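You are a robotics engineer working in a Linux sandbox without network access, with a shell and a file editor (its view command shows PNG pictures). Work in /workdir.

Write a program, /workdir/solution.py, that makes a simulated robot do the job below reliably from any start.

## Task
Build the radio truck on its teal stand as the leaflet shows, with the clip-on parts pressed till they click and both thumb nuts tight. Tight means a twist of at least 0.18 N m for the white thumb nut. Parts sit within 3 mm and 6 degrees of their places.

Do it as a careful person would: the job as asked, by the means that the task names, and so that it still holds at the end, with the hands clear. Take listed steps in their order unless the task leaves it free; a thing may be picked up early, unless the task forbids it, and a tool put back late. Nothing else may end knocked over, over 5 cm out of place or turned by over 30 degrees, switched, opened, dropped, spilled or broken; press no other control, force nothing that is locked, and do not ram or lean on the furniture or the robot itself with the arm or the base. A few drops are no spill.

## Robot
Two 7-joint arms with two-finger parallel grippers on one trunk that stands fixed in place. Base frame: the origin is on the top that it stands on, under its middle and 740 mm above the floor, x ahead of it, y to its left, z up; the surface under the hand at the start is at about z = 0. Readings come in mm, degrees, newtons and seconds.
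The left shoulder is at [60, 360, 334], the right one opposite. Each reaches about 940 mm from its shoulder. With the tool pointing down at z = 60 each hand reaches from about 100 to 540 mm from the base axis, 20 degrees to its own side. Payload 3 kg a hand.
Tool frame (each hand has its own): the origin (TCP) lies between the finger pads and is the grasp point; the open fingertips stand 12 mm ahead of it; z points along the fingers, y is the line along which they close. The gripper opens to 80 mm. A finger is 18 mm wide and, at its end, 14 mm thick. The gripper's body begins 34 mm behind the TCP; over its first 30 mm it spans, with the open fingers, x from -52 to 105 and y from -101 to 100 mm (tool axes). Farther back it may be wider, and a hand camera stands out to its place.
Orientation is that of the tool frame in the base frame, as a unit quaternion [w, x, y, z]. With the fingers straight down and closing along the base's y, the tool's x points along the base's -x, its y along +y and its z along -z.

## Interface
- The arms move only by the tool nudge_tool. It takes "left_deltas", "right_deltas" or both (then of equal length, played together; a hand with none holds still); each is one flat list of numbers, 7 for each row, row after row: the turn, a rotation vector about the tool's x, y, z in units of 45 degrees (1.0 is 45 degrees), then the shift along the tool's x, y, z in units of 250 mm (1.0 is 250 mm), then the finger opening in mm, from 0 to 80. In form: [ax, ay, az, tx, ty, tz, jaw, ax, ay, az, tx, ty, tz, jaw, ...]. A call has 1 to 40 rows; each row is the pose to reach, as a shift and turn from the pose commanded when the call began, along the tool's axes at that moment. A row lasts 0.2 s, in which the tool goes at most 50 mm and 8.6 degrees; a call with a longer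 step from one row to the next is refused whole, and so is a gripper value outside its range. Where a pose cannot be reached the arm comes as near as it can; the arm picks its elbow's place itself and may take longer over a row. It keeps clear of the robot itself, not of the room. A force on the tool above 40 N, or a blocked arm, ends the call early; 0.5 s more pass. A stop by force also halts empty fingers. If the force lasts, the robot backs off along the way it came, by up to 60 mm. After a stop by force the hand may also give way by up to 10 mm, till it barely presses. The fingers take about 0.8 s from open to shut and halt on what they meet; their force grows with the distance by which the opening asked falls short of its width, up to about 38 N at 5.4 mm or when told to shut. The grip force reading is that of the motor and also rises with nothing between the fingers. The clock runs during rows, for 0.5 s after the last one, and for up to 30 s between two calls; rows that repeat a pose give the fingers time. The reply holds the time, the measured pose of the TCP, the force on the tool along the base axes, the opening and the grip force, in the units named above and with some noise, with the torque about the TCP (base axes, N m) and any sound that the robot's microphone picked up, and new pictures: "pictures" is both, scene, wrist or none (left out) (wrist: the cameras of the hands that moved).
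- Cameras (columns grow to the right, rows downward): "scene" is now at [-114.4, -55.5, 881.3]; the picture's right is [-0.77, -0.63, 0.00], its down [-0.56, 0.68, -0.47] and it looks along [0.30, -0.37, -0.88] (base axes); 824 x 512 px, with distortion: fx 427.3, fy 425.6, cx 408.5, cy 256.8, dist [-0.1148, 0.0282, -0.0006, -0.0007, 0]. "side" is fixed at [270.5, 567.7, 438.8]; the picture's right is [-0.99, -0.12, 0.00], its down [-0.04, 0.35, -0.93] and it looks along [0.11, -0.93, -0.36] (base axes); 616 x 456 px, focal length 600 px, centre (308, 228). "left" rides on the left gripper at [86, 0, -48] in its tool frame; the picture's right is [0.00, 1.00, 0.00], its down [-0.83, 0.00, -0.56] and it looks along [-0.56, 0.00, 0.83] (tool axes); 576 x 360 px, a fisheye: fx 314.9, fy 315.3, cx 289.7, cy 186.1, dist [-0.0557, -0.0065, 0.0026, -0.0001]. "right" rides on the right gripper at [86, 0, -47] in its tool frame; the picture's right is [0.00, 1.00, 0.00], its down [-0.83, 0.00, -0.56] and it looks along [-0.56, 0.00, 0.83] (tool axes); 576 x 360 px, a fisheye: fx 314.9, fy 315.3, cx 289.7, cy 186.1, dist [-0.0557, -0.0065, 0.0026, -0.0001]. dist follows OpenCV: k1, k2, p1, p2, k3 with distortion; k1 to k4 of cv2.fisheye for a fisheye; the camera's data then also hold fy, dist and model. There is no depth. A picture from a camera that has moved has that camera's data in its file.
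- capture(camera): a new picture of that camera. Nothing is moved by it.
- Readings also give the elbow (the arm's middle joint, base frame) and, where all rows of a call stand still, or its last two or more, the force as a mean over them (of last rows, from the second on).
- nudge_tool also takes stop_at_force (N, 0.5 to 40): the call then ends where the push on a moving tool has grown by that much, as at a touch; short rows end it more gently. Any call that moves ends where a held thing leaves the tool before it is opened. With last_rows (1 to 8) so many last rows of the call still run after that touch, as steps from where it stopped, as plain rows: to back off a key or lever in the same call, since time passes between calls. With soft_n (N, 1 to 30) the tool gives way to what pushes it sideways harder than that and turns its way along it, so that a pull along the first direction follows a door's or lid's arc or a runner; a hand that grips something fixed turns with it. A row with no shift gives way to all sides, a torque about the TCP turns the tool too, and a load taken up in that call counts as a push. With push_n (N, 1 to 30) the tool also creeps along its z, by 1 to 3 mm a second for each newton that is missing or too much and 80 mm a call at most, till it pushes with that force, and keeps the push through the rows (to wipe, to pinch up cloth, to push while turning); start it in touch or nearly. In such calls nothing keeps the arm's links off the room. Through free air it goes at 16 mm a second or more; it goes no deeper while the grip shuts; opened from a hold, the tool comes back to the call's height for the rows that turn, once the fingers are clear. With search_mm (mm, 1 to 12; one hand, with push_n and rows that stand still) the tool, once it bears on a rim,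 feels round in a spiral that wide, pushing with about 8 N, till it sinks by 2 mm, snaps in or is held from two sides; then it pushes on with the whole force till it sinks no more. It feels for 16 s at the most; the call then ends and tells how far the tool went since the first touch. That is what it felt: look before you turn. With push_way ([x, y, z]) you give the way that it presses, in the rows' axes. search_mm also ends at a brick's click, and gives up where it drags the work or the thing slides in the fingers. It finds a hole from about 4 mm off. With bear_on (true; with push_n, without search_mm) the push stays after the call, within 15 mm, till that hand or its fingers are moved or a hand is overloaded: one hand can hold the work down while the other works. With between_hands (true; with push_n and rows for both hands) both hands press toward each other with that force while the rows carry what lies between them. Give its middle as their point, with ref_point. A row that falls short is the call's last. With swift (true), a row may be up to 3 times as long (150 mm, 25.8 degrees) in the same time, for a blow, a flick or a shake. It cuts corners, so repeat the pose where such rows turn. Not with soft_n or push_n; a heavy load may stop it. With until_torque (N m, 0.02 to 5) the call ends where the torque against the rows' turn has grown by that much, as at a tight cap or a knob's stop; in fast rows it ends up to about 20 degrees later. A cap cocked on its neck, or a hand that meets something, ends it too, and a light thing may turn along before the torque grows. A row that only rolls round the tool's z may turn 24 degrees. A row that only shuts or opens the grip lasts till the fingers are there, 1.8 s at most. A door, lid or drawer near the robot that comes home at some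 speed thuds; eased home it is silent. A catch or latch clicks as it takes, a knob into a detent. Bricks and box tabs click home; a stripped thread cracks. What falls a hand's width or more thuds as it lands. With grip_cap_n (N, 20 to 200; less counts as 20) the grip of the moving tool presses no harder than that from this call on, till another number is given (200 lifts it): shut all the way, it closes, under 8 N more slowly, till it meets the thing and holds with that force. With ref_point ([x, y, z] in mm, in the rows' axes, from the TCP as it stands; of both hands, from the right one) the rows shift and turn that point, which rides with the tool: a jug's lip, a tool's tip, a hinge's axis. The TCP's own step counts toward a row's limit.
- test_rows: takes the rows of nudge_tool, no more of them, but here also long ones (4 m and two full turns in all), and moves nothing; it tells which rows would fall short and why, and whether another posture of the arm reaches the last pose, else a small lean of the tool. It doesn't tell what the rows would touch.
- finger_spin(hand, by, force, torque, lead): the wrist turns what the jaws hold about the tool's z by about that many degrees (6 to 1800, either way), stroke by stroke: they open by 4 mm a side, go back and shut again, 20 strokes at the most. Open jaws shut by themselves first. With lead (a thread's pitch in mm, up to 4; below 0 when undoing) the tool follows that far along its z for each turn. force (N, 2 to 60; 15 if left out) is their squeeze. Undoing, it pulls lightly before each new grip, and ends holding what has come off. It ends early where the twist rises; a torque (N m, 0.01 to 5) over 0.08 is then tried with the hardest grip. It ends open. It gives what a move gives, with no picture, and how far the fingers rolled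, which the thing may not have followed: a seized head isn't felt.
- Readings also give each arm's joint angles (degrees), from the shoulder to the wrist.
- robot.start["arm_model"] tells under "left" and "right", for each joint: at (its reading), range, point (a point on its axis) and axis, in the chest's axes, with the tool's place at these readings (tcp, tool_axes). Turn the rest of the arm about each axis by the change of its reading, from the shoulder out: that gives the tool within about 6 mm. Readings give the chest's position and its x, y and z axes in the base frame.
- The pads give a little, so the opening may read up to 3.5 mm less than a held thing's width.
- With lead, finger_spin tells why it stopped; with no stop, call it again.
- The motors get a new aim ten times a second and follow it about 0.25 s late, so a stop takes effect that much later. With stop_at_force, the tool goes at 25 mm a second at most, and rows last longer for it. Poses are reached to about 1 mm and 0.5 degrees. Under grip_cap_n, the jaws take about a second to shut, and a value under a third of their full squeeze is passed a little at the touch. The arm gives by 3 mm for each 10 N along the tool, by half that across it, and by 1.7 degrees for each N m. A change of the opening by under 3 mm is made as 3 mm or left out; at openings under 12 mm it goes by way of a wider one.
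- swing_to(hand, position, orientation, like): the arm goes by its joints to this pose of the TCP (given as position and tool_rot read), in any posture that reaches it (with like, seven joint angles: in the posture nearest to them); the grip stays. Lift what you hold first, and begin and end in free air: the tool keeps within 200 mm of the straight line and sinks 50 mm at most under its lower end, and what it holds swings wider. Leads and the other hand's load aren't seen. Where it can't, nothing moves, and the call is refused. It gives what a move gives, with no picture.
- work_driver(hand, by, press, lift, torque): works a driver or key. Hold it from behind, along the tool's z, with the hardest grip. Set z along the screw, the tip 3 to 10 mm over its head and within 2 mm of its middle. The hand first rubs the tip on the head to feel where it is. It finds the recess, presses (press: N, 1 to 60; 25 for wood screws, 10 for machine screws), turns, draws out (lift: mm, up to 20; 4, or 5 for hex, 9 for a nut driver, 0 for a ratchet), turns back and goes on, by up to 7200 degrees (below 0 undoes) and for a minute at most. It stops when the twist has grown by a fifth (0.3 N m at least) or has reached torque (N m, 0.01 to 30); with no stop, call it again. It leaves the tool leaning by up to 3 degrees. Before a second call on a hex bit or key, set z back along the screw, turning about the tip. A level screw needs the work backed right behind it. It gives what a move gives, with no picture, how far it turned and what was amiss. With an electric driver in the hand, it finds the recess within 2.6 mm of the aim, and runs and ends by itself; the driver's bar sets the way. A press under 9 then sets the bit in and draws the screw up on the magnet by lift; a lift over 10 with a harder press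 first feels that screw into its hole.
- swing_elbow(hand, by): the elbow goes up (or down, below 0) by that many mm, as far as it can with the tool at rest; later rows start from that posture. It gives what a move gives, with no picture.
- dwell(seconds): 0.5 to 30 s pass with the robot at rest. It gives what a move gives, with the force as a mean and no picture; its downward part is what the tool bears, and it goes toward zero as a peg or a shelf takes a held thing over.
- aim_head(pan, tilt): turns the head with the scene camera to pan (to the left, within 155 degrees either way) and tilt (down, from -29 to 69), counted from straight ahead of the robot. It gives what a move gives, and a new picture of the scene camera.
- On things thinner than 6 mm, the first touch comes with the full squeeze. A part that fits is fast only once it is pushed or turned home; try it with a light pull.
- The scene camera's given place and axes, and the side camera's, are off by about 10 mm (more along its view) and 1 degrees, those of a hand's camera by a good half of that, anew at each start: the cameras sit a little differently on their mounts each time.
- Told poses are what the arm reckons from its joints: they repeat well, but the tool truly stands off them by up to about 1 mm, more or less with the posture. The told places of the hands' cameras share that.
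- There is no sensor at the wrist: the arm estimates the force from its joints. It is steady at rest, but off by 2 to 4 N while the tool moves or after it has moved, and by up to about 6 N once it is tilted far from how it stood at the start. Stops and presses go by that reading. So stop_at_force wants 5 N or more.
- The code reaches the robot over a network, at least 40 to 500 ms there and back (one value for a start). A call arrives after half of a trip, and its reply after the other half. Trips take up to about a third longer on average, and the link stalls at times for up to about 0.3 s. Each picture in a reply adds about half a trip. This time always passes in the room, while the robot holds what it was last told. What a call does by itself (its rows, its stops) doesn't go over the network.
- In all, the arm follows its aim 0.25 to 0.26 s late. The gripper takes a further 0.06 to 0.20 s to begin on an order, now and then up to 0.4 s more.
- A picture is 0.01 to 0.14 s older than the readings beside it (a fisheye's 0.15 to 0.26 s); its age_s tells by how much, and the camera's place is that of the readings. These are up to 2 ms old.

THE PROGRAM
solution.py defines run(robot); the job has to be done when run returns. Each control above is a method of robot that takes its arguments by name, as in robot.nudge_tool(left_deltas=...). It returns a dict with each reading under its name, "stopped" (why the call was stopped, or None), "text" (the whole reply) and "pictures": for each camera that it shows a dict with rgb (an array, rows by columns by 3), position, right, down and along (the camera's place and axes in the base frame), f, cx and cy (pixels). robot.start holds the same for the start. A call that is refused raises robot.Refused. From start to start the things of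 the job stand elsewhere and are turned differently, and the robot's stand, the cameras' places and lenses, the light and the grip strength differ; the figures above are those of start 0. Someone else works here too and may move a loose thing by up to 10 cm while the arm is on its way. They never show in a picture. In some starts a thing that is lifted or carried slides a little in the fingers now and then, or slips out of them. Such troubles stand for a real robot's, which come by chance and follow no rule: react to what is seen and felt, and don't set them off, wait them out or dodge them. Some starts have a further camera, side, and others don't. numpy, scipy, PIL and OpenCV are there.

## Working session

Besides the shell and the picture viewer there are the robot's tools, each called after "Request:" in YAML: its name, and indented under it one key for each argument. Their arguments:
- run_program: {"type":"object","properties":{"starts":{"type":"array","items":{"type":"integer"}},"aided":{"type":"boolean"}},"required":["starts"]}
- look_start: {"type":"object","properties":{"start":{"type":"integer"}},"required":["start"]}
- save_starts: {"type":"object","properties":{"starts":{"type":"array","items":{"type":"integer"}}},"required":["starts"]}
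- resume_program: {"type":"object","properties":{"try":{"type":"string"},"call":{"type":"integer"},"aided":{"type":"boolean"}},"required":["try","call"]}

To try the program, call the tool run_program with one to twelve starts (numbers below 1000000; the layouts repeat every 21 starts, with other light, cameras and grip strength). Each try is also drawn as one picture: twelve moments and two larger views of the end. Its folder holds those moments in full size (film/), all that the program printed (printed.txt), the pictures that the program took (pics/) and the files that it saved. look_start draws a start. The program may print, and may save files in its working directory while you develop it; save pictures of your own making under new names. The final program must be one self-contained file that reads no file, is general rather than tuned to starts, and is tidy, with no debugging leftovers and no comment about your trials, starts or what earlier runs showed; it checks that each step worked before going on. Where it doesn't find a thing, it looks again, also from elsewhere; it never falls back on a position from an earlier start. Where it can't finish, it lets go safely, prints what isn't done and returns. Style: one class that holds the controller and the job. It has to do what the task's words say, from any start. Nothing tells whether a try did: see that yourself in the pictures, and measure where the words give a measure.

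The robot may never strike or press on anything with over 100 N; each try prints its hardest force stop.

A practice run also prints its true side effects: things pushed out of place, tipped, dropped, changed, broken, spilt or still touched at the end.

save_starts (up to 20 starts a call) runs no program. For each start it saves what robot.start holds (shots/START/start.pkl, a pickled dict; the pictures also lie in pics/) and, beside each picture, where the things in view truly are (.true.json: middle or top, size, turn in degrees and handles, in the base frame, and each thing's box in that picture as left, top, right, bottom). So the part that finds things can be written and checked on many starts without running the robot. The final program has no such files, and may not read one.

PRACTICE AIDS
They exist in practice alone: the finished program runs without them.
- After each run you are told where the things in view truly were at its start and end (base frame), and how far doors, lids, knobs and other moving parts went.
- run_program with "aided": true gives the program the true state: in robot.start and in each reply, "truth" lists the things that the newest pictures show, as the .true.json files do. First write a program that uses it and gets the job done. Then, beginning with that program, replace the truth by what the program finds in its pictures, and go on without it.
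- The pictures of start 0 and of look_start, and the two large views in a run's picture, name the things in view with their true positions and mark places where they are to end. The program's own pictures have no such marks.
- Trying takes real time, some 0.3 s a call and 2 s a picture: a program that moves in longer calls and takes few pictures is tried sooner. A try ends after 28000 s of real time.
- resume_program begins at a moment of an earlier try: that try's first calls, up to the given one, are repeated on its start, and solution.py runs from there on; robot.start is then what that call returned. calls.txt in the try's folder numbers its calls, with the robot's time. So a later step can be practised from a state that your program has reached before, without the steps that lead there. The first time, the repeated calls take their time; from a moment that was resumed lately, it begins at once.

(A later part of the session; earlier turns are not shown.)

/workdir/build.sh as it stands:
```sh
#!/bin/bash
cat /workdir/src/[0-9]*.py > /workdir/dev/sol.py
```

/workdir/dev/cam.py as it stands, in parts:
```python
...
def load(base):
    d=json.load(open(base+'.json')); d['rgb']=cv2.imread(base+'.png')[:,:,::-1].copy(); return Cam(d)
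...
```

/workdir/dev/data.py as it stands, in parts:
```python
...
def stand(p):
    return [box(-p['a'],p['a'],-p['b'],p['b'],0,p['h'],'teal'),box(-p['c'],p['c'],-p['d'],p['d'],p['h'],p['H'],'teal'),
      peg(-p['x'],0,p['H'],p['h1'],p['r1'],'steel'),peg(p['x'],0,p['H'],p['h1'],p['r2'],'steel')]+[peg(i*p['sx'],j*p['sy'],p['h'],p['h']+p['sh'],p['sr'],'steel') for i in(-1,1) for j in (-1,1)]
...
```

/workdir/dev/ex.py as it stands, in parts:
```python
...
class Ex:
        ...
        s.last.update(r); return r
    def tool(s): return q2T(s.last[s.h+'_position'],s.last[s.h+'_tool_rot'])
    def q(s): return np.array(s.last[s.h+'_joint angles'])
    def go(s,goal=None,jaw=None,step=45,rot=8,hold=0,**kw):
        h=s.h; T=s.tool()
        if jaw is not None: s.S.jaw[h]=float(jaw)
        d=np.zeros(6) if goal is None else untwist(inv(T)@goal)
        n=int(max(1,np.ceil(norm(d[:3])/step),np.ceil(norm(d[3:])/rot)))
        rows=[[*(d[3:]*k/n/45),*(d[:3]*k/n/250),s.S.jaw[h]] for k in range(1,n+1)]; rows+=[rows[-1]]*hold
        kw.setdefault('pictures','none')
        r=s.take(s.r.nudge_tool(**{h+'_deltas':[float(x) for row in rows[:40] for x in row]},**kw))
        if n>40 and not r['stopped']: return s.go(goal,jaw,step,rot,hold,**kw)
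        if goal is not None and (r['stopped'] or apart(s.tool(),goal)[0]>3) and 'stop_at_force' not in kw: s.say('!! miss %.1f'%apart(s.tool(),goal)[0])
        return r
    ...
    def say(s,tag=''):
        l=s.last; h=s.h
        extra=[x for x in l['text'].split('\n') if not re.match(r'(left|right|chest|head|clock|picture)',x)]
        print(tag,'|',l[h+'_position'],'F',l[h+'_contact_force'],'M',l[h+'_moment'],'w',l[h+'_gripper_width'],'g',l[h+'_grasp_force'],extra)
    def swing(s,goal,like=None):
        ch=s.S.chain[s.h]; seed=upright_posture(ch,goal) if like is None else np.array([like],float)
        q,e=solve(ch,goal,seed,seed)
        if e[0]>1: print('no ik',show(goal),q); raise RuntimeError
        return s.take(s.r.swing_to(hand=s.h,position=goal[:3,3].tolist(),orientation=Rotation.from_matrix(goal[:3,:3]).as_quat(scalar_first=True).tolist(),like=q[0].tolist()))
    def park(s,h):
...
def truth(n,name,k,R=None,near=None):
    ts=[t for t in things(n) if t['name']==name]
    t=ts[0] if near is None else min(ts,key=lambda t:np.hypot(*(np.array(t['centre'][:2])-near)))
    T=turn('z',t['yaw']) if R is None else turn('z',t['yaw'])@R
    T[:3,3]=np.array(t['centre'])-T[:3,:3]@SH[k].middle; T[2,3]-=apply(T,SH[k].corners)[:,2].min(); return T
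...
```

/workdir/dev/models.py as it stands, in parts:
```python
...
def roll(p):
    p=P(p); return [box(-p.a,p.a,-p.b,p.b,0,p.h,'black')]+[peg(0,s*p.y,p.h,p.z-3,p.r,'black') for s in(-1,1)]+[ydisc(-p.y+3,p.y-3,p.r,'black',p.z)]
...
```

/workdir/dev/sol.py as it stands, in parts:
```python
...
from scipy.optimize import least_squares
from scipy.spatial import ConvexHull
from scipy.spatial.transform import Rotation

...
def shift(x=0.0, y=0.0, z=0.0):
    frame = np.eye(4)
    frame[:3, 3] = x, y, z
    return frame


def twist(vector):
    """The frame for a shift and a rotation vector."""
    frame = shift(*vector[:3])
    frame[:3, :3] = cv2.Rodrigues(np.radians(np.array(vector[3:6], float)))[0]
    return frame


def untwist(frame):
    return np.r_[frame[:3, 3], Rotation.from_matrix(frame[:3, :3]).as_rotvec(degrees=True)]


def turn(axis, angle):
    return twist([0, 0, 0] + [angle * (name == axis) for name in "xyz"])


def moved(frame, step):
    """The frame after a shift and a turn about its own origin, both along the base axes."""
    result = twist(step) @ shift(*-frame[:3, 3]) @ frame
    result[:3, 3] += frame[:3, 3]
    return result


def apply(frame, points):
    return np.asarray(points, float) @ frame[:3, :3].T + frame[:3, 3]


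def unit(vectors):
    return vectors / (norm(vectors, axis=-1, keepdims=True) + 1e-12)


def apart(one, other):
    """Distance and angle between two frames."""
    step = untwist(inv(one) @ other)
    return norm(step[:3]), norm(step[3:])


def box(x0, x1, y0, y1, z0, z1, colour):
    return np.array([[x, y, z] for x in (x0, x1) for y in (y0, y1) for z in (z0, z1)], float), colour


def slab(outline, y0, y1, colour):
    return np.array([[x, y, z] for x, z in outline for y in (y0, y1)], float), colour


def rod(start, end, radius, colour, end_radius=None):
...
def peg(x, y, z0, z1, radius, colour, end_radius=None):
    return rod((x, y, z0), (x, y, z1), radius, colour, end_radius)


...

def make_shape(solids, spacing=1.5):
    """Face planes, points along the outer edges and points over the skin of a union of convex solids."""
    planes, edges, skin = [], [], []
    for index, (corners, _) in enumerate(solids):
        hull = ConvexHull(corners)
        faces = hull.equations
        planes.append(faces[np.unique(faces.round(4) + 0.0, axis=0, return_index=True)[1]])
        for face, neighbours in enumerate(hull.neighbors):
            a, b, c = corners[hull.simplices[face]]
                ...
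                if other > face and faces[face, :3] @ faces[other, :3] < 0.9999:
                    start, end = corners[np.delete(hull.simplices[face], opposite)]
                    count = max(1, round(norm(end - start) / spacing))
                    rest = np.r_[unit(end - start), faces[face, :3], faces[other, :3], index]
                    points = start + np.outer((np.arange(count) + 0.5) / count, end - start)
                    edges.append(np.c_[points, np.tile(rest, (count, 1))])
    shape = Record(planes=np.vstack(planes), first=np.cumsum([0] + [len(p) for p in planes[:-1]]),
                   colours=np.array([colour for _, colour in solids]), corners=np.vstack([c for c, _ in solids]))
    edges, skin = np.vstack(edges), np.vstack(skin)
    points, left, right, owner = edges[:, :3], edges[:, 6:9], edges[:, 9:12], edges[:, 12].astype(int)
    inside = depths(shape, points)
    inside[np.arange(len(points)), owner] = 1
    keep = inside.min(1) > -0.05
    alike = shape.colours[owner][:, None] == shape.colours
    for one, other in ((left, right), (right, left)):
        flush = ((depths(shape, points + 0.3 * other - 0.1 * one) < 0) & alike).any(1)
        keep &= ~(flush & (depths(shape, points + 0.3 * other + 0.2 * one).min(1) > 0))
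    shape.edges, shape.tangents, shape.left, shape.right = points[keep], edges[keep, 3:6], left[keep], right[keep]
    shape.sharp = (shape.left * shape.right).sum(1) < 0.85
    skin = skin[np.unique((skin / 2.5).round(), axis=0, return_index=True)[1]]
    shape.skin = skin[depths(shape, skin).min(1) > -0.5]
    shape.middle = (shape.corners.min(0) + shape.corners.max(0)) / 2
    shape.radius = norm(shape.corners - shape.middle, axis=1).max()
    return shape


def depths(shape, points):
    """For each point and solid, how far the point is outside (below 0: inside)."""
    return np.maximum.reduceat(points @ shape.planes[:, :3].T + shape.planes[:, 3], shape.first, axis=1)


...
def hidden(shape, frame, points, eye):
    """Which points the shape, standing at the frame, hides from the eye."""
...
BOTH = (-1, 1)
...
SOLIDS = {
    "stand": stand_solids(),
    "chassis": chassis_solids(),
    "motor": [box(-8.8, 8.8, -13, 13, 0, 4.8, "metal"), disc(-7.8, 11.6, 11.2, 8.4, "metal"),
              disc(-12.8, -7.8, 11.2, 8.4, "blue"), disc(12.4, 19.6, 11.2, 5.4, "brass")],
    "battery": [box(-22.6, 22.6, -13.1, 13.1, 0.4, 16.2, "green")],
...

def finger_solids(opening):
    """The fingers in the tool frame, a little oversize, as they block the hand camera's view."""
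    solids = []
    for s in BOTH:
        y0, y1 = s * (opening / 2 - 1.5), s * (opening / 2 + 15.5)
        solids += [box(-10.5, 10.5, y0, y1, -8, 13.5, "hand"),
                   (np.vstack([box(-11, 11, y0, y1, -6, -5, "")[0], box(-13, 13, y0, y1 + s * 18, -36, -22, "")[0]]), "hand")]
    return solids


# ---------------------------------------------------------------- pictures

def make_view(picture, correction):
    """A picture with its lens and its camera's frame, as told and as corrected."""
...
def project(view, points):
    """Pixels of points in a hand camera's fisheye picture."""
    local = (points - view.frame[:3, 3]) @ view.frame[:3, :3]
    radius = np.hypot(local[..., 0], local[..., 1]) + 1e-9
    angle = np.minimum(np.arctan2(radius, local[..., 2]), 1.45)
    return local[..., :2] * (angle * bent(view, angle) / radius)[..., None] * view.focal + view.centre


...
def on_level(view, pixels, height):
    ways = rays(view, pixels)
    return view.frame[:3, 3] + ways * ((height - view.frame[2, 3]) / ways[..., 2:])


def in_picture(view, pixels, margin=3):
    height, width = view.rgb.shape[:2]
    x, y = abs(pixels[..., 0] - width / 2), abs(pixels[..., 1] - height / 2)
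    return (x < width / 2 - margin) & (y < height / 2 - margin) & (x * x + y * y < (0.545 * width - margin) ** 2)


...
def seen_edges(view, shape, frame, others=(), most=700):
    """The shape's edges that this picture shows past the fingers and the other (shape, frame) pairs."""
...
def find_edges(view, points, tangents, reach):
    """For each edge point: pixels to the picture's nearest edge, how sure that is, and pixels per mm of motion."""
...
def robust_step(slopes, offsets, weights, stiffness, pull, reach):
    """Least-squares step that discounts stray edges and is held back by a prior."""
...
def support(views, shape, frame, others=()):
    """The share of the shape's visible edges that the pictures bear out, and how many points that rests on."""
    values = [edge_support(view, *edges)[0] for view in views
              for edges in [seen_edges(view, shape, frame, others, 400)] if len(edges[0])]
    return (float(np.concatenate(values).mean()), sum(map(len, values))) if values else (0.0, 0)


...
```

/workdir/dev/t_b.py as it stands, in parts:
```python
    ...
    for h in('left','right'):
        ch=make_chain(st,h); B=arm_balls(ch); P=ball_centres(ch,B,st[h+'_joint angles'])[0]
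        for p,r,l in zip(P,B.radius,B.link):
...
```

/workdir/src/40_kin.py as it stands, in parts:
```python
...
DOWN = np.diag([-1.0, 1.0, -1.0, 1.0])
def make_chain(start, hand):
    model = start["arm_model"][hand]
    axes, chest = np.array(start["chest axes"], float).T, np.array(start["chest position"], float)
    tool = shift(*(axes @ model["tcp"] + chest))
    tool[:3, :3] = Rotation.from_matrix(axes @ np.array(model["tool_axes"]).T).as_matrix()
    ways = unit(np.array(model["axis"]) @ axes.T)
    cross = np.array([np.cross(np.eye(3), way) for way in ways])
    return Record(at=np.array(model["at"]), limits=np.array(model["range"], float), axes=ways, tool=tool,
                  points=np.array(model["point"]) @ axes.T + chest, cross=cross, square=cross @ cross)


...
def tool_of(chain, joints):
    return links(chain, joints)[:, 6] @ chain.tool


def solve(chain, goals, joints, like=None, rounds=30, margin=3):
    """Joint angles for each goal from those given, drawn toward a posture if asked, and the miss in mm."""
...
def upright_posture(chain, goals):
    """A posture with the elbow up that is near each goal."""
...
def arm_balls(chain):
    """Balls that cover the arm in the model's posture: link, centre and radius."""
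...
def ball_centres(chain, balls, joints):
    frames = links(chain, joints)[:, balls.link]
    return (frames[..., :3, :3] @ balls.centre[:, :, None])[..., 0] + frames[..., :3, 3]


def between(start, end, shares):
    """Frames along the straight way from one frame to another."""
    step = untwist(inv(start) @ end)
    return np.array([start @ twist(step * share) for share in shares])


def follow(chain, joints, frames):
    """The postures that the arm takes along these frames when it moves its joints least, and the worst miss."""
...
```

```bash
cd /workdir; python3 - <<'E'
s=open('src/10_geo.py').read()
s=s.replace("from scipy.spatial import ConvexHull\n","from scipy.sparse.csgraph import dijkstra\nfrom scipy.spatial import ConvexHull, cKDTree\nfrom scipy.spatial.distance import cdist\n")
a=s.index('def make_shape'); b=s.index('    edges, skin = np.vstack(edges)')
s=s[:a]+'''def make_hull(solids):
    """The face planes of a union of convex solids, and a ball round them."""
    faces = [ConvexHull(corners).equations for corners, _ in solids]
    planes = [each[np.unique(each.round(4) + 0.0, axis=0, return_index=True)[1]] for each in faces]
    corners = np.vstack([corners for corners, _ in solids])
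    middle = (corners.min(0) + corners.max(0)) / 2
    return Record(planes=np.vstack(planes), first=np.cumsum([0] + [len(each) for each in planes[:-1]]), corners=corners,
                  colours=np.array([colour for _, colour in solids]), middle=middle,
                  radius=norm(corners - middle, axis=1).max())


def make_shape(solids, spacing=1.5):
    """A hull with points along its outer edges and points over its skin."""
    shape, edges, skin = make_hull(solids), [], []
    for index, (corners, _) in enumerate(solids):
        hull = ConvexHull(corners)
        faces = hull.equations
        for face, neighbours in enumerate(hull.neighbors):
            a, b, c = corners[hull.simplices[face]]
            count = int(max(norm(b - a), norm(c - a), norm(c - b)) / 2.0) + 1
            u, v = np.nonzero(np.add.outer(np.arange(count + 1), np.arange(count + 1)) <= count)
            skin.append(a + np.outer(u / count, b - a) + np.outer(v / count, c - a))
            for opposite, other in enumerate(neighbours):
                if other > face and faces[face, :3] @ faces[other, :3] < 0.9999:
                    start, end = corners[np.delete(hull.simplices[face], opposite)]
                    count = max(1, round(norm(end - start) / spacing))
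                    rest = np.r_[unit(end - start), faces[face, :3], faces[other, :3], index]
                    points = start + np.outer((np.arange(count) + 0.5) / count, end - start)
                    edges.append(np.c_[points, np.tile(rest, (count, 1))])
'''+s[b:]
s=s.replace('''    shape.middle = (shape.corners.min(0) + shape.corners.max(0)) / 2
    shape.radius = norm(shape.corners - shape.middle, axis=1).max()
    return shape
''','''    return shape
''')
open('src/10_geo.py','w').write(s)

s=open('src/30_vision.py').read()
s+='''

def teal_blob(rgb):
    """The pixels of the largest teal patch."""
    hue, colourful, bright = cv2.split(cv2.cvtColor(np.ascontiguousarray(rgb), cv2.COLOR_RGB2HSV))
    mask = ((abs(hue.astype(int) - 90) < 12) & (colourful > 85) & (bright > 20)).astype(np.uint8)
    count, labels, stats, _ = cv2.connectedComponentsWithStats(cv2.morphologyEx(mask, cv2.MORPH_OPEN, np.ones((3, 3))))
    return np.argwhere(labels == 1 + stats[1:, 4].argmax())[:, ::-1] if count > 1 else np.zeros((0, 2))


def head_ray(picture, pixel):
    lens = np.array([[picture["f"], 0, picture["cx"]], [0, picture.get("fy", picture["f"]), picture["cy"]], [0, 0, 1]])
    flat = cv2.undistortPoints(np.array([[pixel]], float), lens, np.array(picture.get("dist", [0] * 5), float))
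    return np.r_[flat.ravel(), 1] @ np.array([picture["right"], picture["down"], picture["along"]])


def rough_mount(views, stand):
    """The camera's correction and the stand's frame that match the stand's teal outline in the pictures."""
    ways = np.array([[np.cos(angle), np.sin(angle)] for angle in np.arange(16) * np.pi / 8])
    blobs = [teal_blob(view.rgb) for view in views]
    extents = [(blob @ ways.T).max(0) for blob in blobs]
    middle = np.median([on_level(view, blob.mean(0), 12) for view, blob in zip(views, blobs)], 0)

    def misfit(values):
        corners = apply(shift(*values[6:8]) @ turn("z", values[8]), stand.corners[:16])
        for view in views:
            view.frame = view.told @ twist(values)
        misses = [(project(view, corners) @ ways.T).max(0) - extent for view, extent in zip(views, extents)]
        return np.concatenate(misses + [values[:3] / 8, values[3:6]])

    best = min((least_squares(misfit, np.r_[np.zeros(6), middle[:2], yaw], loss="soft_l1") for yaw in (-150, -90, -30)),
               key=lambda result: result.cost).x
    return twist(best), shift(*best[6:8]) @ turn("z", best[8])


def fit_mount(views, shape, frame, correction, reaches=(6, 4, 3, 2, 2, 1.5)):
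    """Refines the camera's correction and an upright shape's frame together, on the shape's edges."""
    stiffness = 3 * np.diag(np.array([6, 6, 6, 1, 1, 1, 20, 20, 0.5, 10.0]) ** -2)
    for reach in reaches:
        rows = []
        for view in views:
            view.frame = view.told @ correction
            points, tangents = seen_edges(view, shape, frame)
            offsets, weights, gain = find_edges(view, points, tangents, reach)
            axes, turning = view.frame[:3, :3], np.radians(np.cross(points - view.frame[:3, 3], gain))
            yawing = np.radians(np.cross(points - frame[:3, 3], gain))[:, 2]
            rows.append(np.c_[-gain @ axes, -turning @ axes, gain, yawing, offsets, weights])
        rows, pull = np.vstack(rows), np.r_[-untwist(correction), 0, 0, -frame[2, 3], 0]
        step = robust_step(rows[:, :10], rows[:, 10], rows[:, 11], stiffness, pull, reach)
        correction, frame = correction @ twist(step), moved(frame, np.r_[step[6:9], 0, 0, step[9]])
    for view in views:
        view.frame = view.told @ correction
    return correction, frame
'''
open('src/30_vision.py','w').write(s)

s=open('src/20_parts.py').read()
a=s.index('def finger_solids')
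s=s[:a]+'''def hand_solids(opening):
    """The fingers, the gripper's body and its camera in the tool frame."""
    solids = []
    for s in BOTH:
        y0, y1 = s * opening / 2, s * (opening / 2 + 14)
        knuckle = box(-11, 11, y0 + s * 2, y1 + s * 12, -36, -22, "")[0]
        solids += [box(-9, 9, y0, y1, -6, 12, "finger"), (np.vstack([box(-9, 9, y0, y1, -6, -5, "")[0], knuckle]), "finger")]
    return solids + [slab([(-19, -33), (19, -33), (32, -62), (32, -110), (-32, -110), (-32, -62)], -103, 103, "palm"),
                     box(-53, -28, -16, 16, -83, -41, "palm"), peg(0, 0, -260, -100, 52, "palm"),
                     slab([(71, -64), (92, -44), (113, -65), (92, -85)], -17, 17, "camera"),
                     rod((28, 0, -93), (78, 0, -71), 9, "camera")]


def mount_solids():
    """The fixed parts of the robot: the feet of the arms, and the head's mast with its clamp."""
    solids = [box(-80, 105, -34, 34, 70, 115, ""), peg(10, 0, 0, 70, 48, ""), rod((-30, 0, 100), (-170, 0, 860), 40, ""),
              peg(-140, 0, 820, 980, 90, "")]
    for s in BOTH:
        solids += [peg(60, s * 360, 0, 140, 78, "", 62), peg(60, s * 360, 140, 290, 62, ""),
                   slab([(-100, 0), (60, 0), (60, 140), (-100, 70)], s * 265, s * 455, "")]
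    return solids


def easel_solids(foot):
    """A row of leaflets that lean back from the given line, with their props."""
    return [slab([(foot, 0), (foot + 165, 268), (foot + 400, 268), (foot + 400, 0)], -1500, 1500, "")]
'''
open('src/20_parts.py','w').write(s)
E
cat > src/50_robot.py <<'E'


# ---------------------------------------------------------------- the controller and the job

PARK = np.array([0.0, -15, 0, 60, 0, 90, 0])
FLOOR = 100
EFFORT = np.array([1, 1, 0.8, 0.7, 0.4, 0.4, 0.25])


class TruckBuilder:
    def __init__(self, robot):
        self.robot, self.state, self.sounds = robot, dict(robot.start), []
        self.dice = np.random.default_rng(0)
        self.shapes = {kind: make_shape(solids) for kind, solids in SOLIDS.items()}
        self.mounts = make_hull(mount_solids())
        self.parts, self.stand, self.wall, self.easel = [], None, -500.0, make_hull(easel_solids(480))
        self.arms = [self.make_arm(name) for name in ("left", "right")]

    def make_arm(self, name):
        chain = make_chain(self.robot.start, name)
        arm = Record(name=name, chain=chain, balls=arm_balls(chain), jaw=80.0, correction=np.eye(4), load=None)
        arm.aim = self.tool(arm)
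        arm.camera = inv(arm.aim) @ make_view(self.robot.start["pictures"][name], np.eye(4)).told
        return arm

    # ------------------------------------------------------------ single calls

    def call(self, control, **arguments):
        reply = getattr(self.robot, control)(**arguments)
        self.state.update(reply)
        self.sounds += [line for line in reply["text"].splitlines() if line.startswith("heard")]
        return reply

    def tool(self, arm):
        frame = shift(*self.state[arm.name + "_position"])
        frame[:3, :3] = Rotation.from_quat(np.roll(self.state[arm.name + "_tool_rot"], -1)).as_matrix()
        return frame

    def joints(self, arm):
        return np.array(self.state[arm.name + "_joint angles"], float)

    def other(self, arm):
        return self.arms[arm is self.arms[0]]

    def play(self, ways, pictures="none", **options):
        """Plays a list of tool frames for each (arm, frames) pair, all in one call."""
        for arm, frames in ways:
            steps = [untwist(inv(arm.aim) @ frame) for frame in frames]
            options[arm.name + "_deltas"] = [float(v) for step in steps for v in (*step[3:] / 45, *step[:3] / 250, arm.jaw)]
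        reply = self.call("nudge_tool", pictures=pictures, **options)
        for arm, frames in ways:
            arm.aim = self.tool(arm) if reply["stopped"] else frames[-1]
        return reply

    def glide(self, arm, goal, pace=40, rest=0, **options):
        """Moves the tool straight to the goal through free air, by at most pace a row. Tells whether it got there."""
        for _ in range(4):
            distance, angle = apart(arm.aim, goal)
            count = int(max(distance / pace, angle / 7.5)) + 1
            frames = list(between(arm.aim, goal, np.arange(1, count + 1) / count)) + [goal] * rest
            if self.play([(arm, frames[:40])], **options)["stopped"] or count <= 40:
                break
        return self.arrived(arm, goal)

    def arrived(self, arm, goal):
        distance, angle = apart(self.tool(arm), goal)
        if distance < 3 and angle < 2:
            return True
        arm.aim = self.tool(arm)
        return False

    def set_jaw(self, arm, opening):
        arm.jaw = float(np.clip(opening, 0, 80))
        self.play([(arm, [arm.aim] * 2)])
        return self.state[arm.name + "_gripper_width"]

    def look(self, arm):
        picture = self.play([(arm, [arm.aim] * 2)], pictures="wrist")["pictures"][arm.name]
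        view = make_view(picture, arm.correction)
        view.tool = self.tool(arm)
        view.blockers = [(self.mounts, np.eye(4))]
        for each in self.arms:
            solids = hand_solids(self.state[each.name + "_gripper_width"])
            hand = make_hull(solids[:5] if each is arm else solids)
            hand.planes[:, 3] -= 1.5
            view.blockers.append((hand, self.tool(each)))
        return view

    # ------------------------------------------------------------ travel

    def obstacles(self, without=None):
        things = [part for part in self.parts + [self.stand] if part and part is not without and part.state != "held"]
        return np.vstack([apply(thing.frame, thing.shape.skin) for thing in things] + [[[0, 0, -1000]]])

    def gauge(self, arm, load=None, low=False, neighbour=None):
        """A function that gives, for postures, the arm's room to the surroundings and to the robot itself.

        load is a (shape, frame in the tool) pair. With low, the hand may come near the table and the parts."""
        balls, other = arm.balls, self.other(arm)
        if load:
            centres, radii = cover(apply(arm.chain.tool @ load[1], load[0].skin))
            balls = Record(link=np.r_[balls.link, np.full(len(radii), 7)], centre=np.vstack([balls.centre, centres]),
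                           radius=np.r_[balls.radius, radii])
        fixed = ball_centres(other.chain, other.balls, self.joints(other) if neighbour is None else neighbour)[0]
        outer, inner, far = balls.link >= 2, balls.link <= 2, balls.link >= 5
        high = outer & (balls.link < 6) if low else outer
        tree = cKDTree(self.obstacles()[::3])

        def measure(joints):
            centres = ball_centres(arm.chain, balls, joints)
            flat, size = centres.reshape(-1, 3), centres.shape[:2]
            room = np.minimum(depths(self.easel, flat).min(1), flat[:, 1] - self.wall).reshape(size) - balls.radius
            parts = tree.query(centres[:, high], distance_upper_bound=90)[0]
            ground = np.minimum(parts - 8, centres[:, high, 2] - FLOOR + 10) - balls.radius[high]
            body = np.minimum((cdist(flat, fixed) - other.balls.radius).min(1), depths(self.mounts, flat).min(1))
            own = norm(centres[:, far, None] - centres[:, None, inner], axis=3) - balls.radius[inner]
            return (np.minimum(room[:, outer].min(1), ground.min(1)),
                    np.minimum((body.reshape(size) - balls.radius)[:, outer].min(1), (own.min(2) - balls.radius[far]).min(1)))

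        return measure

    def route(self, arm, goal, measure):
        """Postures that lead from the present one to the goal along clear straight lines, or None."""
        start, limits = self.joints(arm), arm.chain.limits
        ends = np.array([start, goal])
        slack = np.minimum(np.minimum(*measure(ends)) - 3, 10)

        def clear(one, other):
            shares = np.linspace(0, 1, int(abs((other - one) * EFFORT).max() / 2.5) + 3)[:, None]
            line = one + shares * (other - one)
            near = np.clip(1.5 - abs((line[:, None] - ends) * EFFORT).max(2) / 15, 0, 1)
            return (np.minimum(*measure(line)) > (10 + near * (slack - 10)).min(1)).all()

        if clear(start, goal):
            return [goal]
        shares = self.dice.dirichlet([0.5, 0.5, 0.25], 240)
        spread = self.dice.normal(size=(240, 7)) * self.dice.uniform(2, 22, (240, 1)) / np.sqrt(EFFORT)
        nodes = np.clip(shares @ [start, goal, PARK] + spread, limits[:, 0] + 8, limits[:, 1] - 8)
        nodes = np.vstack([ends, nodes[np.minimum(*measure(nodes)) > 22]])
        costs, checked = cdist(nodes * EFFORT, nodes * EFFORT) + 8, set()
        costs[0, 1] = 0
        for _ in range(400):
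            before = dijkstra(costs, indices=0, return_predecessors=True)[1]
            if before[1] < 0:
                break
            path = [1]
            while path[0]:
                path.insert(0, before[path[0]])
            for leg in zip(path, path[1:]):
                if leg not in checked and not clear(*nodes[list(leg)]):
                    costs[leg] = 0
                    break
                checked.add(leg)
            else:
                return list(nodes[path[1:]])
        return None

    def hop(self, arm, posture, roomy):
        """Goes to a near posture: by the joints where there is room, else by rows along the same way."""
        start, goal = self.joints(arm), tool_of(arm.chain, posture)[0]
        if roomy:
            try:
                self.call("swing_to", hand=arm.name, position=goal[:3, 3].tolist(), like=posture.tolist(),
                          orientation=np.roll(Rotation.from_matrix(goal[:3, :3]).as_quat(), 1).tolist())
                arm.aim = goal
                return self.arrived(arm, goal)
            except self.robot.Refused:
                pass
        frames = tool_of(arm.chain, start + np.linspace(0, 1, 80)[:, None] * (posture - start))
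        frames[0] = arm.aim
        sizes = np.cumsum([max(np.divide(apart(*pair), (30, 6))) for pair in zip(frames, frames[1:])])
        chosen = list(frames[1:][np.diff(sizes.astype(int), prepend=0) > 0]) + [goal]
        for first in range(0, len(chosen), 20):
            if self.play([(arm, chosen[first:first + 20])])["stopped"]:
                break
        return self.arrived(arm, goal)

    def travel(self, arm, posture):
        """Takes the arm, with what it holds, to the posture clear of everything. Tells whether it got there."""
        measure = self.gauge(arm, arm.load and (arm.load.shape, inv(arm.load.grip)))
        for _ in range(3):
            way = self.route(arm, posture, measure)
            if way is None:
                return False
            stops = []
            for one, other in zip([self.joints(arm)] + way, way):
                count = int(abs((other - one) * EFFORT).max() / 48) + 1
                stops += [one + (other - one) * (index + 1) / count for index in range(count)]
            for stop in stops:
                line = np.linspace(self.joints(arm), stop, 8)
                if not self.hop(arm, stop, measure(line)[1].min() > 35) or abs(self.joints(arm) - stop).max() > 25:
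                    break
            else:
                return True
        return apart(self.tool(arm), tool_of(arm.chain, posture)[0])[0] < 3

    def park(self, arm):
        return abs(self.joints(arm) - PARK).max() < 5 or self.travel(arm, PARK)

    def postures(self, arm, goals, measure, elbows=(0,)):
        """For each goal the best posture that reaches it, and what that posture costs (inf if there is none)."""
        goals = np.repeat(np.reshape(goals, (-1, 4, 4)), len(elbows), 0)
        seeds = upright_posture(arm.chain, goals)
        swung = np.resize(elbows, len(seeds))
        seeds[:, 2], seeds[:, 0] = swung, seeds[:, 0] - 0.8 * swung
        joints, miss = solve(arm.chain, goals, seeds, seeds)
        room, robot = measure(joints)
        edge = np.minimum(joints - arm.chain.limits[:, 0], arm.chain.limits[:, 1] - joints).min(1)
        costs = (abs(joints[:, 2]) / 100 + np.maximum(0, 1 - edge / 15) + np.maximum(0, 1 - room / 30)
                 + 1.5 * np.maximum(0, 1 - robot / 60))
        costs = np.where((miss < 0.5) & (room > 8) & (robot > 12), costs, np.inf).reshape(-1, len(elbows))
        return joints[costs.argmin(1) + len(elbows) * np.arange(len(costs))], costs.min(1)

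    # ------------------------------------------------------------ looking round

    def viewpoint(self, arm, target, distance, yaw, tilt):
        """The tool frame at which the hand's camera looks at the target."""
        frame = turn("z", yaw) @ DOWN @ turn("y", tilt)
        return shift(*(target - apply(frame @ arm.camera, [0, 0, distance]))) @ frame

    def find_stand(self):
        """Places the stand roughly by the head's camera, and the wall and the leaflet by the stand."""
        picture = self.state["pictures"]["scene"]
        for pan in (0, -40, 40, -20, None):
            blob = teal_blob(picture["rgb"])
            if len(blob) > 400:
                way, eye = head_ray(picture, blob.mean(0)), np.array(picture["position"])
                place = eye + way * (15 - eye[2]) / way[2]
                self.set_stand(shift(*place[:2]) @ turn("z", -90))
                return True
            if pan is not None:
                for arm in self.arms:
                    self.park(arm)
                picture = self.call("aim_head", pan=pan, tilt=60)["pictures"]["scene"]
        return False

    def set_stand(self, frame):
        self.stand = Record(kind="stand", shape=self.shapes["stand"], frame=frame, state="fitted")
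        self.wall = min(frame[1, 3] - 490, -505)
        self.easel = make_hull(easel_solids(frame[0, 3] + 170))

    def calibrate(self, arm):
        """Finds how the hand's camera sits, and where the stand is, from pictures of the stand taken from all round."""
        self.park(self.other(arm))
        views, shape = [], self.stand.shape
        for distance in (235, 275, 315):
            target = self.stand.frame[:3, 3] + [0, 0, 15]
            angles = np.array([(yaw, tilt) for yaw in range(0, 360, 30) for tilt in (-5, 12, 30)])
            goals = np.array([self.viewpoint(arm, target, distance, *pair) for pair in angles])
            joints, costs = self.postures(arm, goals, self.gauge(arm), (0, -40, 40))
            chosen = []
            while len(chosen) < 5 and np.isfinite(costs).any():
                novelty = [min([apart(goal, goals[i])[1] for i in chosen] + [120]) for goal in goals]
                chosen.append(np.argmin(costs - np.array(novelty) / 25))
                costs[chosen[-1]] = np.inf
            for index in sorted(chosen, key=lambda i: joints[i, 6]):
                if self.travel(arm, joints[index]):
                    views += [view for view in [self.look(arm)] if len(teal_blob(view.rgb)) > 1500]
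            if len(views) >= 4:
                correction, frame = rough_mount(views, shape)
                correction, frame = fit_mount(views, shape, frame, correction)
                frame = max((frame, frame @ turn("z", 180)), key=lambda each: support(views, shape, each)[0])
                arm.correction, frame = fit_mount(views, shape, frame, correction, (2, 2, 1.5))
                if support(views, shape, frame)[0] > 0.35:
                    arm.stand = frame
                    self.set_stand(frame)
                    return views
        return []

    def survey(self, arm, cells, wanted, distance):
        """Takes the pictures that best give each cell of the table its wanted number of views, and counts them off."""
        low, high = cells.min(0), cells.max(0)
        targets = [np.r_[self.dice.uniform(low[:2], high[:2]), 0] for _ in range(70)]
        goals = np.array([self.viewpoint(arm, target, distance, yaw + self.dice.uniform(-30, 30), self.dice.uniform(8, 36))
                          for target in targets for yaw in (0, 90, 180, 270)])
        self.park(self.other(arm))
        joints, costs = self.postures(arm, goals, self.gauge(arm))
        goals, joints = goals[costs < 1.2], joints[costs < 1.2]
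        view, shares = make_view(self.robot.start["pictures"][arm.name], np.eye(4)), []
        for goal in goals:
            view.frame = goal @ arm.camera
            eye, pixels = view.frame[:3, 3], project(view, cells)
            shown = in_picture(view, pixels, 25) & (pixels[:, 1] < 290) & ~hidden(self.mounts, np.eye(4), cells, eye)
            shares.append(shown * np.clip(4.2 - 3 * norm(cells - eye, axis=1) / distance, 0, 1))
        shares, chosen, views = np.reshape(shares, (len(goals), len(cells))), [], []
        while len(goals) and len(chosen) < 14:
            gains = np.minimum(shares, np.maximum(wanted, 0)).sum(1)
            if gains.max() < max(1, 0.012 * len(cells)):
                break
            chosen.append(gains.argmax())
            wanted -= shares[chosen[-1]]
            shares[norm((goals @ arm.camera - goals[chosen[-1]] @ arm.camera)[:, :3, 3], axis=1) < 0.22 * distance] = 0
        while chosen:
            index = min(chosen, key=lambda i: norm((joints[i] - self.joints(arm)) * EFFORT))
            chosen.remove(index)
            if self.travel(arm, joints[index]):
                views.append(self.look(arm))
        return views

    def table_cells(self, low, high):
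        cells = np.mgrid[low[0]:high[0]:30, low[1]:high[1]:30, 5:6].reshape(3, -1).T.astype(float)
        free = (depths(self.mounts, cells).min(1) > 8) & (depths(self.easel, cells).min(1) > -90)
        return cells[free & (cells[:, 0] > -20) & (cells[:, 1] > self.wall - 70)]

    def look_round(self):
        """Calibrates both hands' cameras and takes pictures of the whole work area."""
        views = []
        for arm in self.arms:
            views += self.calibrate(arm)
            x, y = self.stand.frame[:2, 3]
            if arm is self.arms[0]:
                cells = self.table_cells((-10, y - 560), (x + 300, y + 430))
                wanted = np.full(len(cells), 2.6)
                near = norm(cells[:, :2] - arm.chain.points[0, :2], axis=1) < 820
                share = wanted * near
                views += self.survey(arm, cells, share, 340)
                wanted = share + wanted * ~near
            else:
                views += self.survey(arm, cells, wanted, 340)
        return views
E
cat >> src/40_kin.py <<'E'


def cover(points, size=24):
    """Centres and radii of balls that cover the points."""
    cells = np.unique(np.floor(points / size), axis=0, return_inverse=True)[1].ravel()
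    groups = [points[cells == cell] for cell in range(cells.max() + 1)]
    centres = np.array([(group.min(0) + group.max(0)) / 2 for group in groups])
    return centres, np.array([norm(group - centre, axis=1).max() for group, centre in zip(groups, centres)])
E
sed -i 's/frames = links(chain, joints)\[:, balls.link\]/frames = links(chain, joints)[:, np.minimum(balls.link, 6)]/' src/40_kin.py
./build.sh
cat > dev/fake.py <<'E'
"kinematic stand-in for the robot, for checking the planners offline"
from sol import *
import pickle
np.set_printoptions(suppress=True,precision=2,linewidth=200)
class Fake:
    class Refused(Exception): pass
    def __init__(s,n):
        s.start=pickle.load(open(f'/workdir/shots/{n}/start.pkl','rb')); s.ch={h:make_chain(s.start,h) for h in('left','right')}
        s.q={h:np.array(s.start[h+'_joint angles'],float) for h in s.ch}; s.w={h:80. for h in s.ch}; s.log=[]
    def reply(s):
        r={'stopped':None,'text':'','pictures':s.start['pictures']}
        for h in s.ch:
            T=tool_of(s.ch[h],s.q[h])[0]; r[h+'_position']=T[:3,3]; r[h+'_tool_rot']=np.roll(Rotation.from_matrix(T[:3,:3]).as_quat(),1); r[h+'_joint angles']=s.q[h]; r[h+'_gripper_width']=s.w[h]; r[h+'_contact_force']=[0,0,0]
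        return r
    def swing_to(s,hand,position,orientation,like): s.q[hand]=np.array(like); s.log.append('S'); return s.reply()
    def nudge_tool(s,**k):
        for h in s.ch:
            if h+'_deltas' in k:
                rows=np.reshape(k[h+'_deltas'],(-1,7)); T=tool_of(s.ch[h],s.q[h])[0]
                s.q[h]=follow(s.ch[h],s.q[h],[T@twist(np.r_[r[3:6]*250,r[:3]*45]) for r in rows])[0][-1]; s.w[h]=rows[-1,6]
        s.log.append('P' if k['pictures']!='none' else 'n'); return s.reply()
E
cat > dev/t_sv.py <<'E'
from fake import *
import time,sys
for n in (0,3,6,7):
    t=time.time(); r=Fake(n); b=TruckBuilder(r); b.find_stand(); print('init %.1f'%(time.time()-t),b.stand.frame[:2,3])
    b.calibrate=lambda arm:[]
    t=time.time(); v=b.look_round(); print(n,len(v),''.join(r.log),'%.1f'%(time.time()-t))
    print(np.array([x.tool[:3,3] for x in v]).round().T)
E
cd dev; python3 t_sv.py
```

```text
init 1.5 [ 347.69 -296.77]
0 21 SSSPSPSPSPSPSPSPnPnnnPSPSSPSPSSSPSPSPSPSPSPSPSSPSSP 0.9
[[ 513.  229.  276.  314.  445.  538.  277.   66.  166.  106.  362.  366.  516.  375.  394.  270.  305.  248.  412.  539.   54.]
 [ -75. -150.  -63. -118.   74.   22. -135. -123.   41.   77. -324. -270. -590. -639. -637. -646. -593. -514. -660. -622. -616.]
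 [ 253.  256.  255.  255.  254.  253.  252.  254.  251.  256.  256.  253.  256.  255.  256.  254.  252.  255.  250.  253.  249.]]
init 1.4 [302.51   2.94]
3 22 SSSSPSPSPSPnPnPSPSPSPSPSPSPSSPSPSSSPSPSPSPSPSSPSPSSP 0.9
[[ 360.  286.  294.  178.   88.   95.  261.  458.  533.  417.  391.  341.  382.  362.  536.  460.  334.  510.  548.  374.  172.  328.]
 [  58.  -55. -135. -147.   88.   35.  231.   91.  232. -226. -349. -176.  284.  385. -335. -310. -260. -340. -349.   42.   84.  283.]
 [ 255.  249.  257.  256.  252.  255.  256.  250.  257.  253.  251.  251.  252.  257.  255.  253.  252.  256.  253.  250.  248.  253.]]
init 1.4 [ 274.65 -238.69]
6 20 SSSPSPSPSPSPSPSPSPSPSPSnnPnSPSSSSPSPSPSPSPSPSSPSSSP 0.9
[[ 329.  343.  189.  247.  304.   60.  154.  273.  505.  328.  239.  447.  250.  240.  356.  406.  442.  499.  274.  126.]
 [-212.  -86.  -79.   -5. -100.  -91.   97.  121.   -4. -265. -372.   69. -496. -589. -580. -654. -589. -283. -535. -108.]
 [ 253.  256.  247.  256.  254.  257.  251.  249.  256.  256.  254.  256.  256.  254.  257.  252.  257.  254.  252.  248.]]
init 1.4 [347.09   4.75]
7 20 SSSPSPSPSPnPnnPSSPSPSPSPSSPSPSPSSPSSSSPSPSPSPSnPnP 1.0
[[ 380.  304.  210.  102.   92.  164.  275.  478.  559.  538.  437.  297.  360.  400.  349.  430.  537.  574.  186.  346.]
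 [  61.  -53. -132.   37.   90.   38.  232.   92.  233.  322. -224. -214. -175.  286. -259. -279. -338. -346.  199.  284.]
 [ 255.  249.  257.  255.  252.  255.  256.  249.  257.  253.  253.  252.  251.  252.  252.  254.  256.  253.  253.  253.]]
```

```bash
cd /workdir; cat > dev/wrap.py <<'E'
"development wrapper: logs calls and pictures"
from sol import *
import pickle,time,traceback
np.set_printoptions(suppress=True,precision=2,linewidth=200)
def strip(v):
    return Record(**{k:x for k,x in vars(v).items() if k not in('smooth','fields')})
class Dev(TruckBuilder):
    def __init__(s,robot):
        s.t0=time.time(); s.n=0; s.trace=[]; s.truth=[]; s.views=[]
        super().__init__(robot)
    def call(s,control,**k):
        try: r=super().call(control,**k)
        except s.robot.Refused as e:
            s.trace.append('x'); print('  refused',control,k.get('hand'),str(e)[:150]); raise
        s.n+=1; s.trace.append(control[0] if k.get('pictures','none')=='none' else 'P')
        if r.get('truth'): s.truth.append(r['truth'])
        if r['stopped'] and 'stop_at_force' not in k: print('  stopped',s.n,control,r['stopped'])
        return r
    def look(s,arm):
        v=super().look(arm); v.hand=arm.name; v.n=s.n; s.views.append(strip(v)); return v
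E
cat > solution.py <<'E'
import sys; sys.path.insert(0,'/workdir/dev')
from wrap import *
def run(robot):
    b=Dev(robot); b.find_stand(); s0=b.stand.frame; vs=b.look_round()
    print(''.join(b.trace),'%.0f s'%(time.time()-b.t0))
    for a in b.arms: print(a.name,untwist(a.correction),untwist(a.stand))
    pickle.dump(dict(views=[strip(v) for v in vs],truth=b.truth,stand=[a.stand for a in b.arms],corr=[a.correction for a in b.arms],scene=robot.start['pictures']['scene']),open('survey.pkl','wb'))
E
```

```text
(no output)
```

Request:
run_program:
  starts: [0,3]
  aided: true

```text
start 0: the program ran to its end; ended at 127 s after 73 calls; force stops 0; side effects: none; picture: runs/018_start0/film.png
truly, at the start (base frame, mm): truck chassis middle [148.0, -654.0, 33.0], turned 62.0 degrees; truck battery middle [476.0, -225.0, 9.0], turned 69.0 degrees; plain axle middle [259.0, -236.0, 28.0], turned 0.0 degrees; geared axle middle [355.0, -148.0, 27.0], turned -10.0 degrees; truck body middle [342.0, -565.0, 18.0], turned -103.0 degrees; spare wheel middle [494.0, 17.0, 9.0], turned 78.0 degrees; truck motor middle [412.0, -339.0, 10.0], turned 166.0 degrees; radio receiver middle [279.0, -414.0, 8.0], turned -80.0 degrees; truck bumper middle [398.0, -400.0, 7.0], turned 92.0 degrees; bull bar middle [620.0, -656.0, 13.0], turned -31.0 degrees; white thumb nut middle [200.0, -397.0, 7.0], turned 59.0 degrees; white thumb nut middle [465.0, -383.0, 7.0], turned -6.0 degrees; truck seat middle [534.0, -621.0, 17.0], turned -95.0 degrees; roll bar middle [397.0, -16.0, 6.0], turned -97.0 degrees; truck aerial middle [433.0, -158.0, 46.0], turned -67.0 degrees; exhaust stack middle [230.0, -150.0, 7.0], turned 173.0 degrees
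truly, at the end (base frame, mm): truck chassis middle [148.0, -654.0, 33.0], turned 62.0 degrees; truck battery middle [476.0, -225.0, 9.0], turned 69.0 degrees; plain axle middle [259.0, -236.0, 28.0], turned 0.0 degrees; geared axle middle [355.0, -148.0, 27.0], turned -10.0 degrees; truck body middle [342.0, -565.0, 18.0], turned -103.0 degrees; spare wheel middle [494.0, 17.0, 9.0], turned 78.0 degrees; truck motor middle [412.0, -339.0, 10.0], turned 166.0 degrees; radio receiver middle [279.0, -414.0, 8.0], turned -80.0 degrees; truck bumper middle [398.0, -400.0, 7.0], turned 92.0 degrees; bull bar middle [620.0, -656.0, 13.0], turned -31.0 degrees; white thumb nut middle [200.0, -397.0, 7.0], turned 59.0 degrees; white thumb nut middle [465.0, -383.0, 7.0], turned -6.0 degrees; truck seat middle [534.0, -621.0, 17.0], turned -95.0 degrees; roll bar middle [397.0, -16.0, 6.0], turned -97.0 degrees; truck aerial middle [433.0, -158.0, 46.0], turned -67.0 degrees; exhaust stack middle [230.0, -150.0, 7.0], turned 173.0 degrees
ssssPsPsPsPsPsPsPsPsPsPsPsPsPsPsPssPsPssssPsPsPsPsPsPsPsPsPsPsPsPsPsssPsP 49 s
left [-1.55 -2.52  4.62 -0.82  0.35  0.34] [ 325.86 -299.22    0.1    -0.     -0.    -90.48]
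right [-1.61 -2.14 -0.27 -0.7   0.67  0.6 ] [ 324.42 -299.43    0.23   -0.     -0.    -90.15]

start 3: the program ran to its end; ended at 129 s after 71 calls; force stops 0; side effects: none; picture: runs/018_start3/film.png
truly, at the start (base frame, mm): truck chassis middle [255.0, -206.0, 33.0], turned 89.0 degrees; truck battery middle [454.0, -135.0, 9.0], turned 172.0 degrees; plain axle middle [510.0, 281.0, 27.0], turned 166.0 degrees; geared axle middle [220.0, 255.0, 27.0], turned 111.0 degrees; truck body middle [352.0, -249.0, 18.0], turned -96.0 degrees; spare wheel middle [393.0, 221.0, 9.0], turned 73.0 degrees; truck motor middle [87.0, 35.0, 10.0], turned -165.0 degrees; radio receiver middle [471.0, 98.0, 8.0], turned -148.0 degrees; truck bumper middle [488.0, -226.0, 7.0], turned 163.0 degrees; bull bar middle [422.0, -440.0, 13.0], turned 18.0 degrees; white thumb nut middle [113.0, -71.0, 7.0], turned -133.0 degrees; white thumb nut middle [388.0, 154.0, 7.0], turned 152.0 degrees; truck seat middle [339.0, -95.0, 17.0], turned 25.0 degrees; roll bar middle [452.0, -49.0, 6.0], turned -119.0 degrees; truck aerial middle [359.0, 88.0, 46.0], turned -95.0 degrees; exhaust stack middle [112.0, -168.0, 7.0], turned -55.0 degrees
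truly, at the end (base frame, mm): truck chassis middle [255.0, -206.0, 33.0], turned 89.0 degrees; truck battery middle [454.0, -135.0, 9.0], turned 172.0 degrees; plain axle middle [510.0, 281.0, 27.0], turned 166.0 degrees; geared axle middle [220.0, 255.0, 27.0], turned 111.0 degrees; truck body middle [352.0, -249.0, 18.0], turned -96.0 degrees; spare wheel middle [393.0, 221.0, 9.0], turned 73.0 degrees; truck motor middle [87.0, 35.0, 10.0], turned -165.0 degrees; radio receiver middle [471.0, 98.0, 8.0], turned -148.0 degrees; truck bumper middle [488.0, -226.0, 7.0], turned 163.0 degrees; bull bar middle [422.0, -440.0, 13.0], turned 18.0 degrees; white thumb nut middle [113.0, -71.0, 7.0], turned -133.0 degrees; white thumb nut middle [388.0, 154.0, 7.0], turned 152.0 degrees; truck seat middle [339.0, -95.0, 17.0], turned 25.0 degrees; roll bar middle [452.0, -49.0, 6.0], turned -119.0 degrees; truck aerial middle [359.0, 88.0, 46.0], turned -95.0 degrees; exhaust stack middle [112.0, -168.0, 7.0], turned -55.0 degrees
sssssPsPsPsPsPsPsPsPsPsPsPsPsPnPnPsPsPsPssPssssPsPsPsPsPsPssPsPsPsPsssP 48 s
left [ -2.8   -2.67 -11.14   0.17   0.17  -0.01] [324.57  -0.29  -0.44  -0.    -0.   -90.18]
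right [-1.72  4.63 -4.19 -0.34  0.42  0.02] [324.58  -0.03   0.15  -0.    -0.   -90.32]
```

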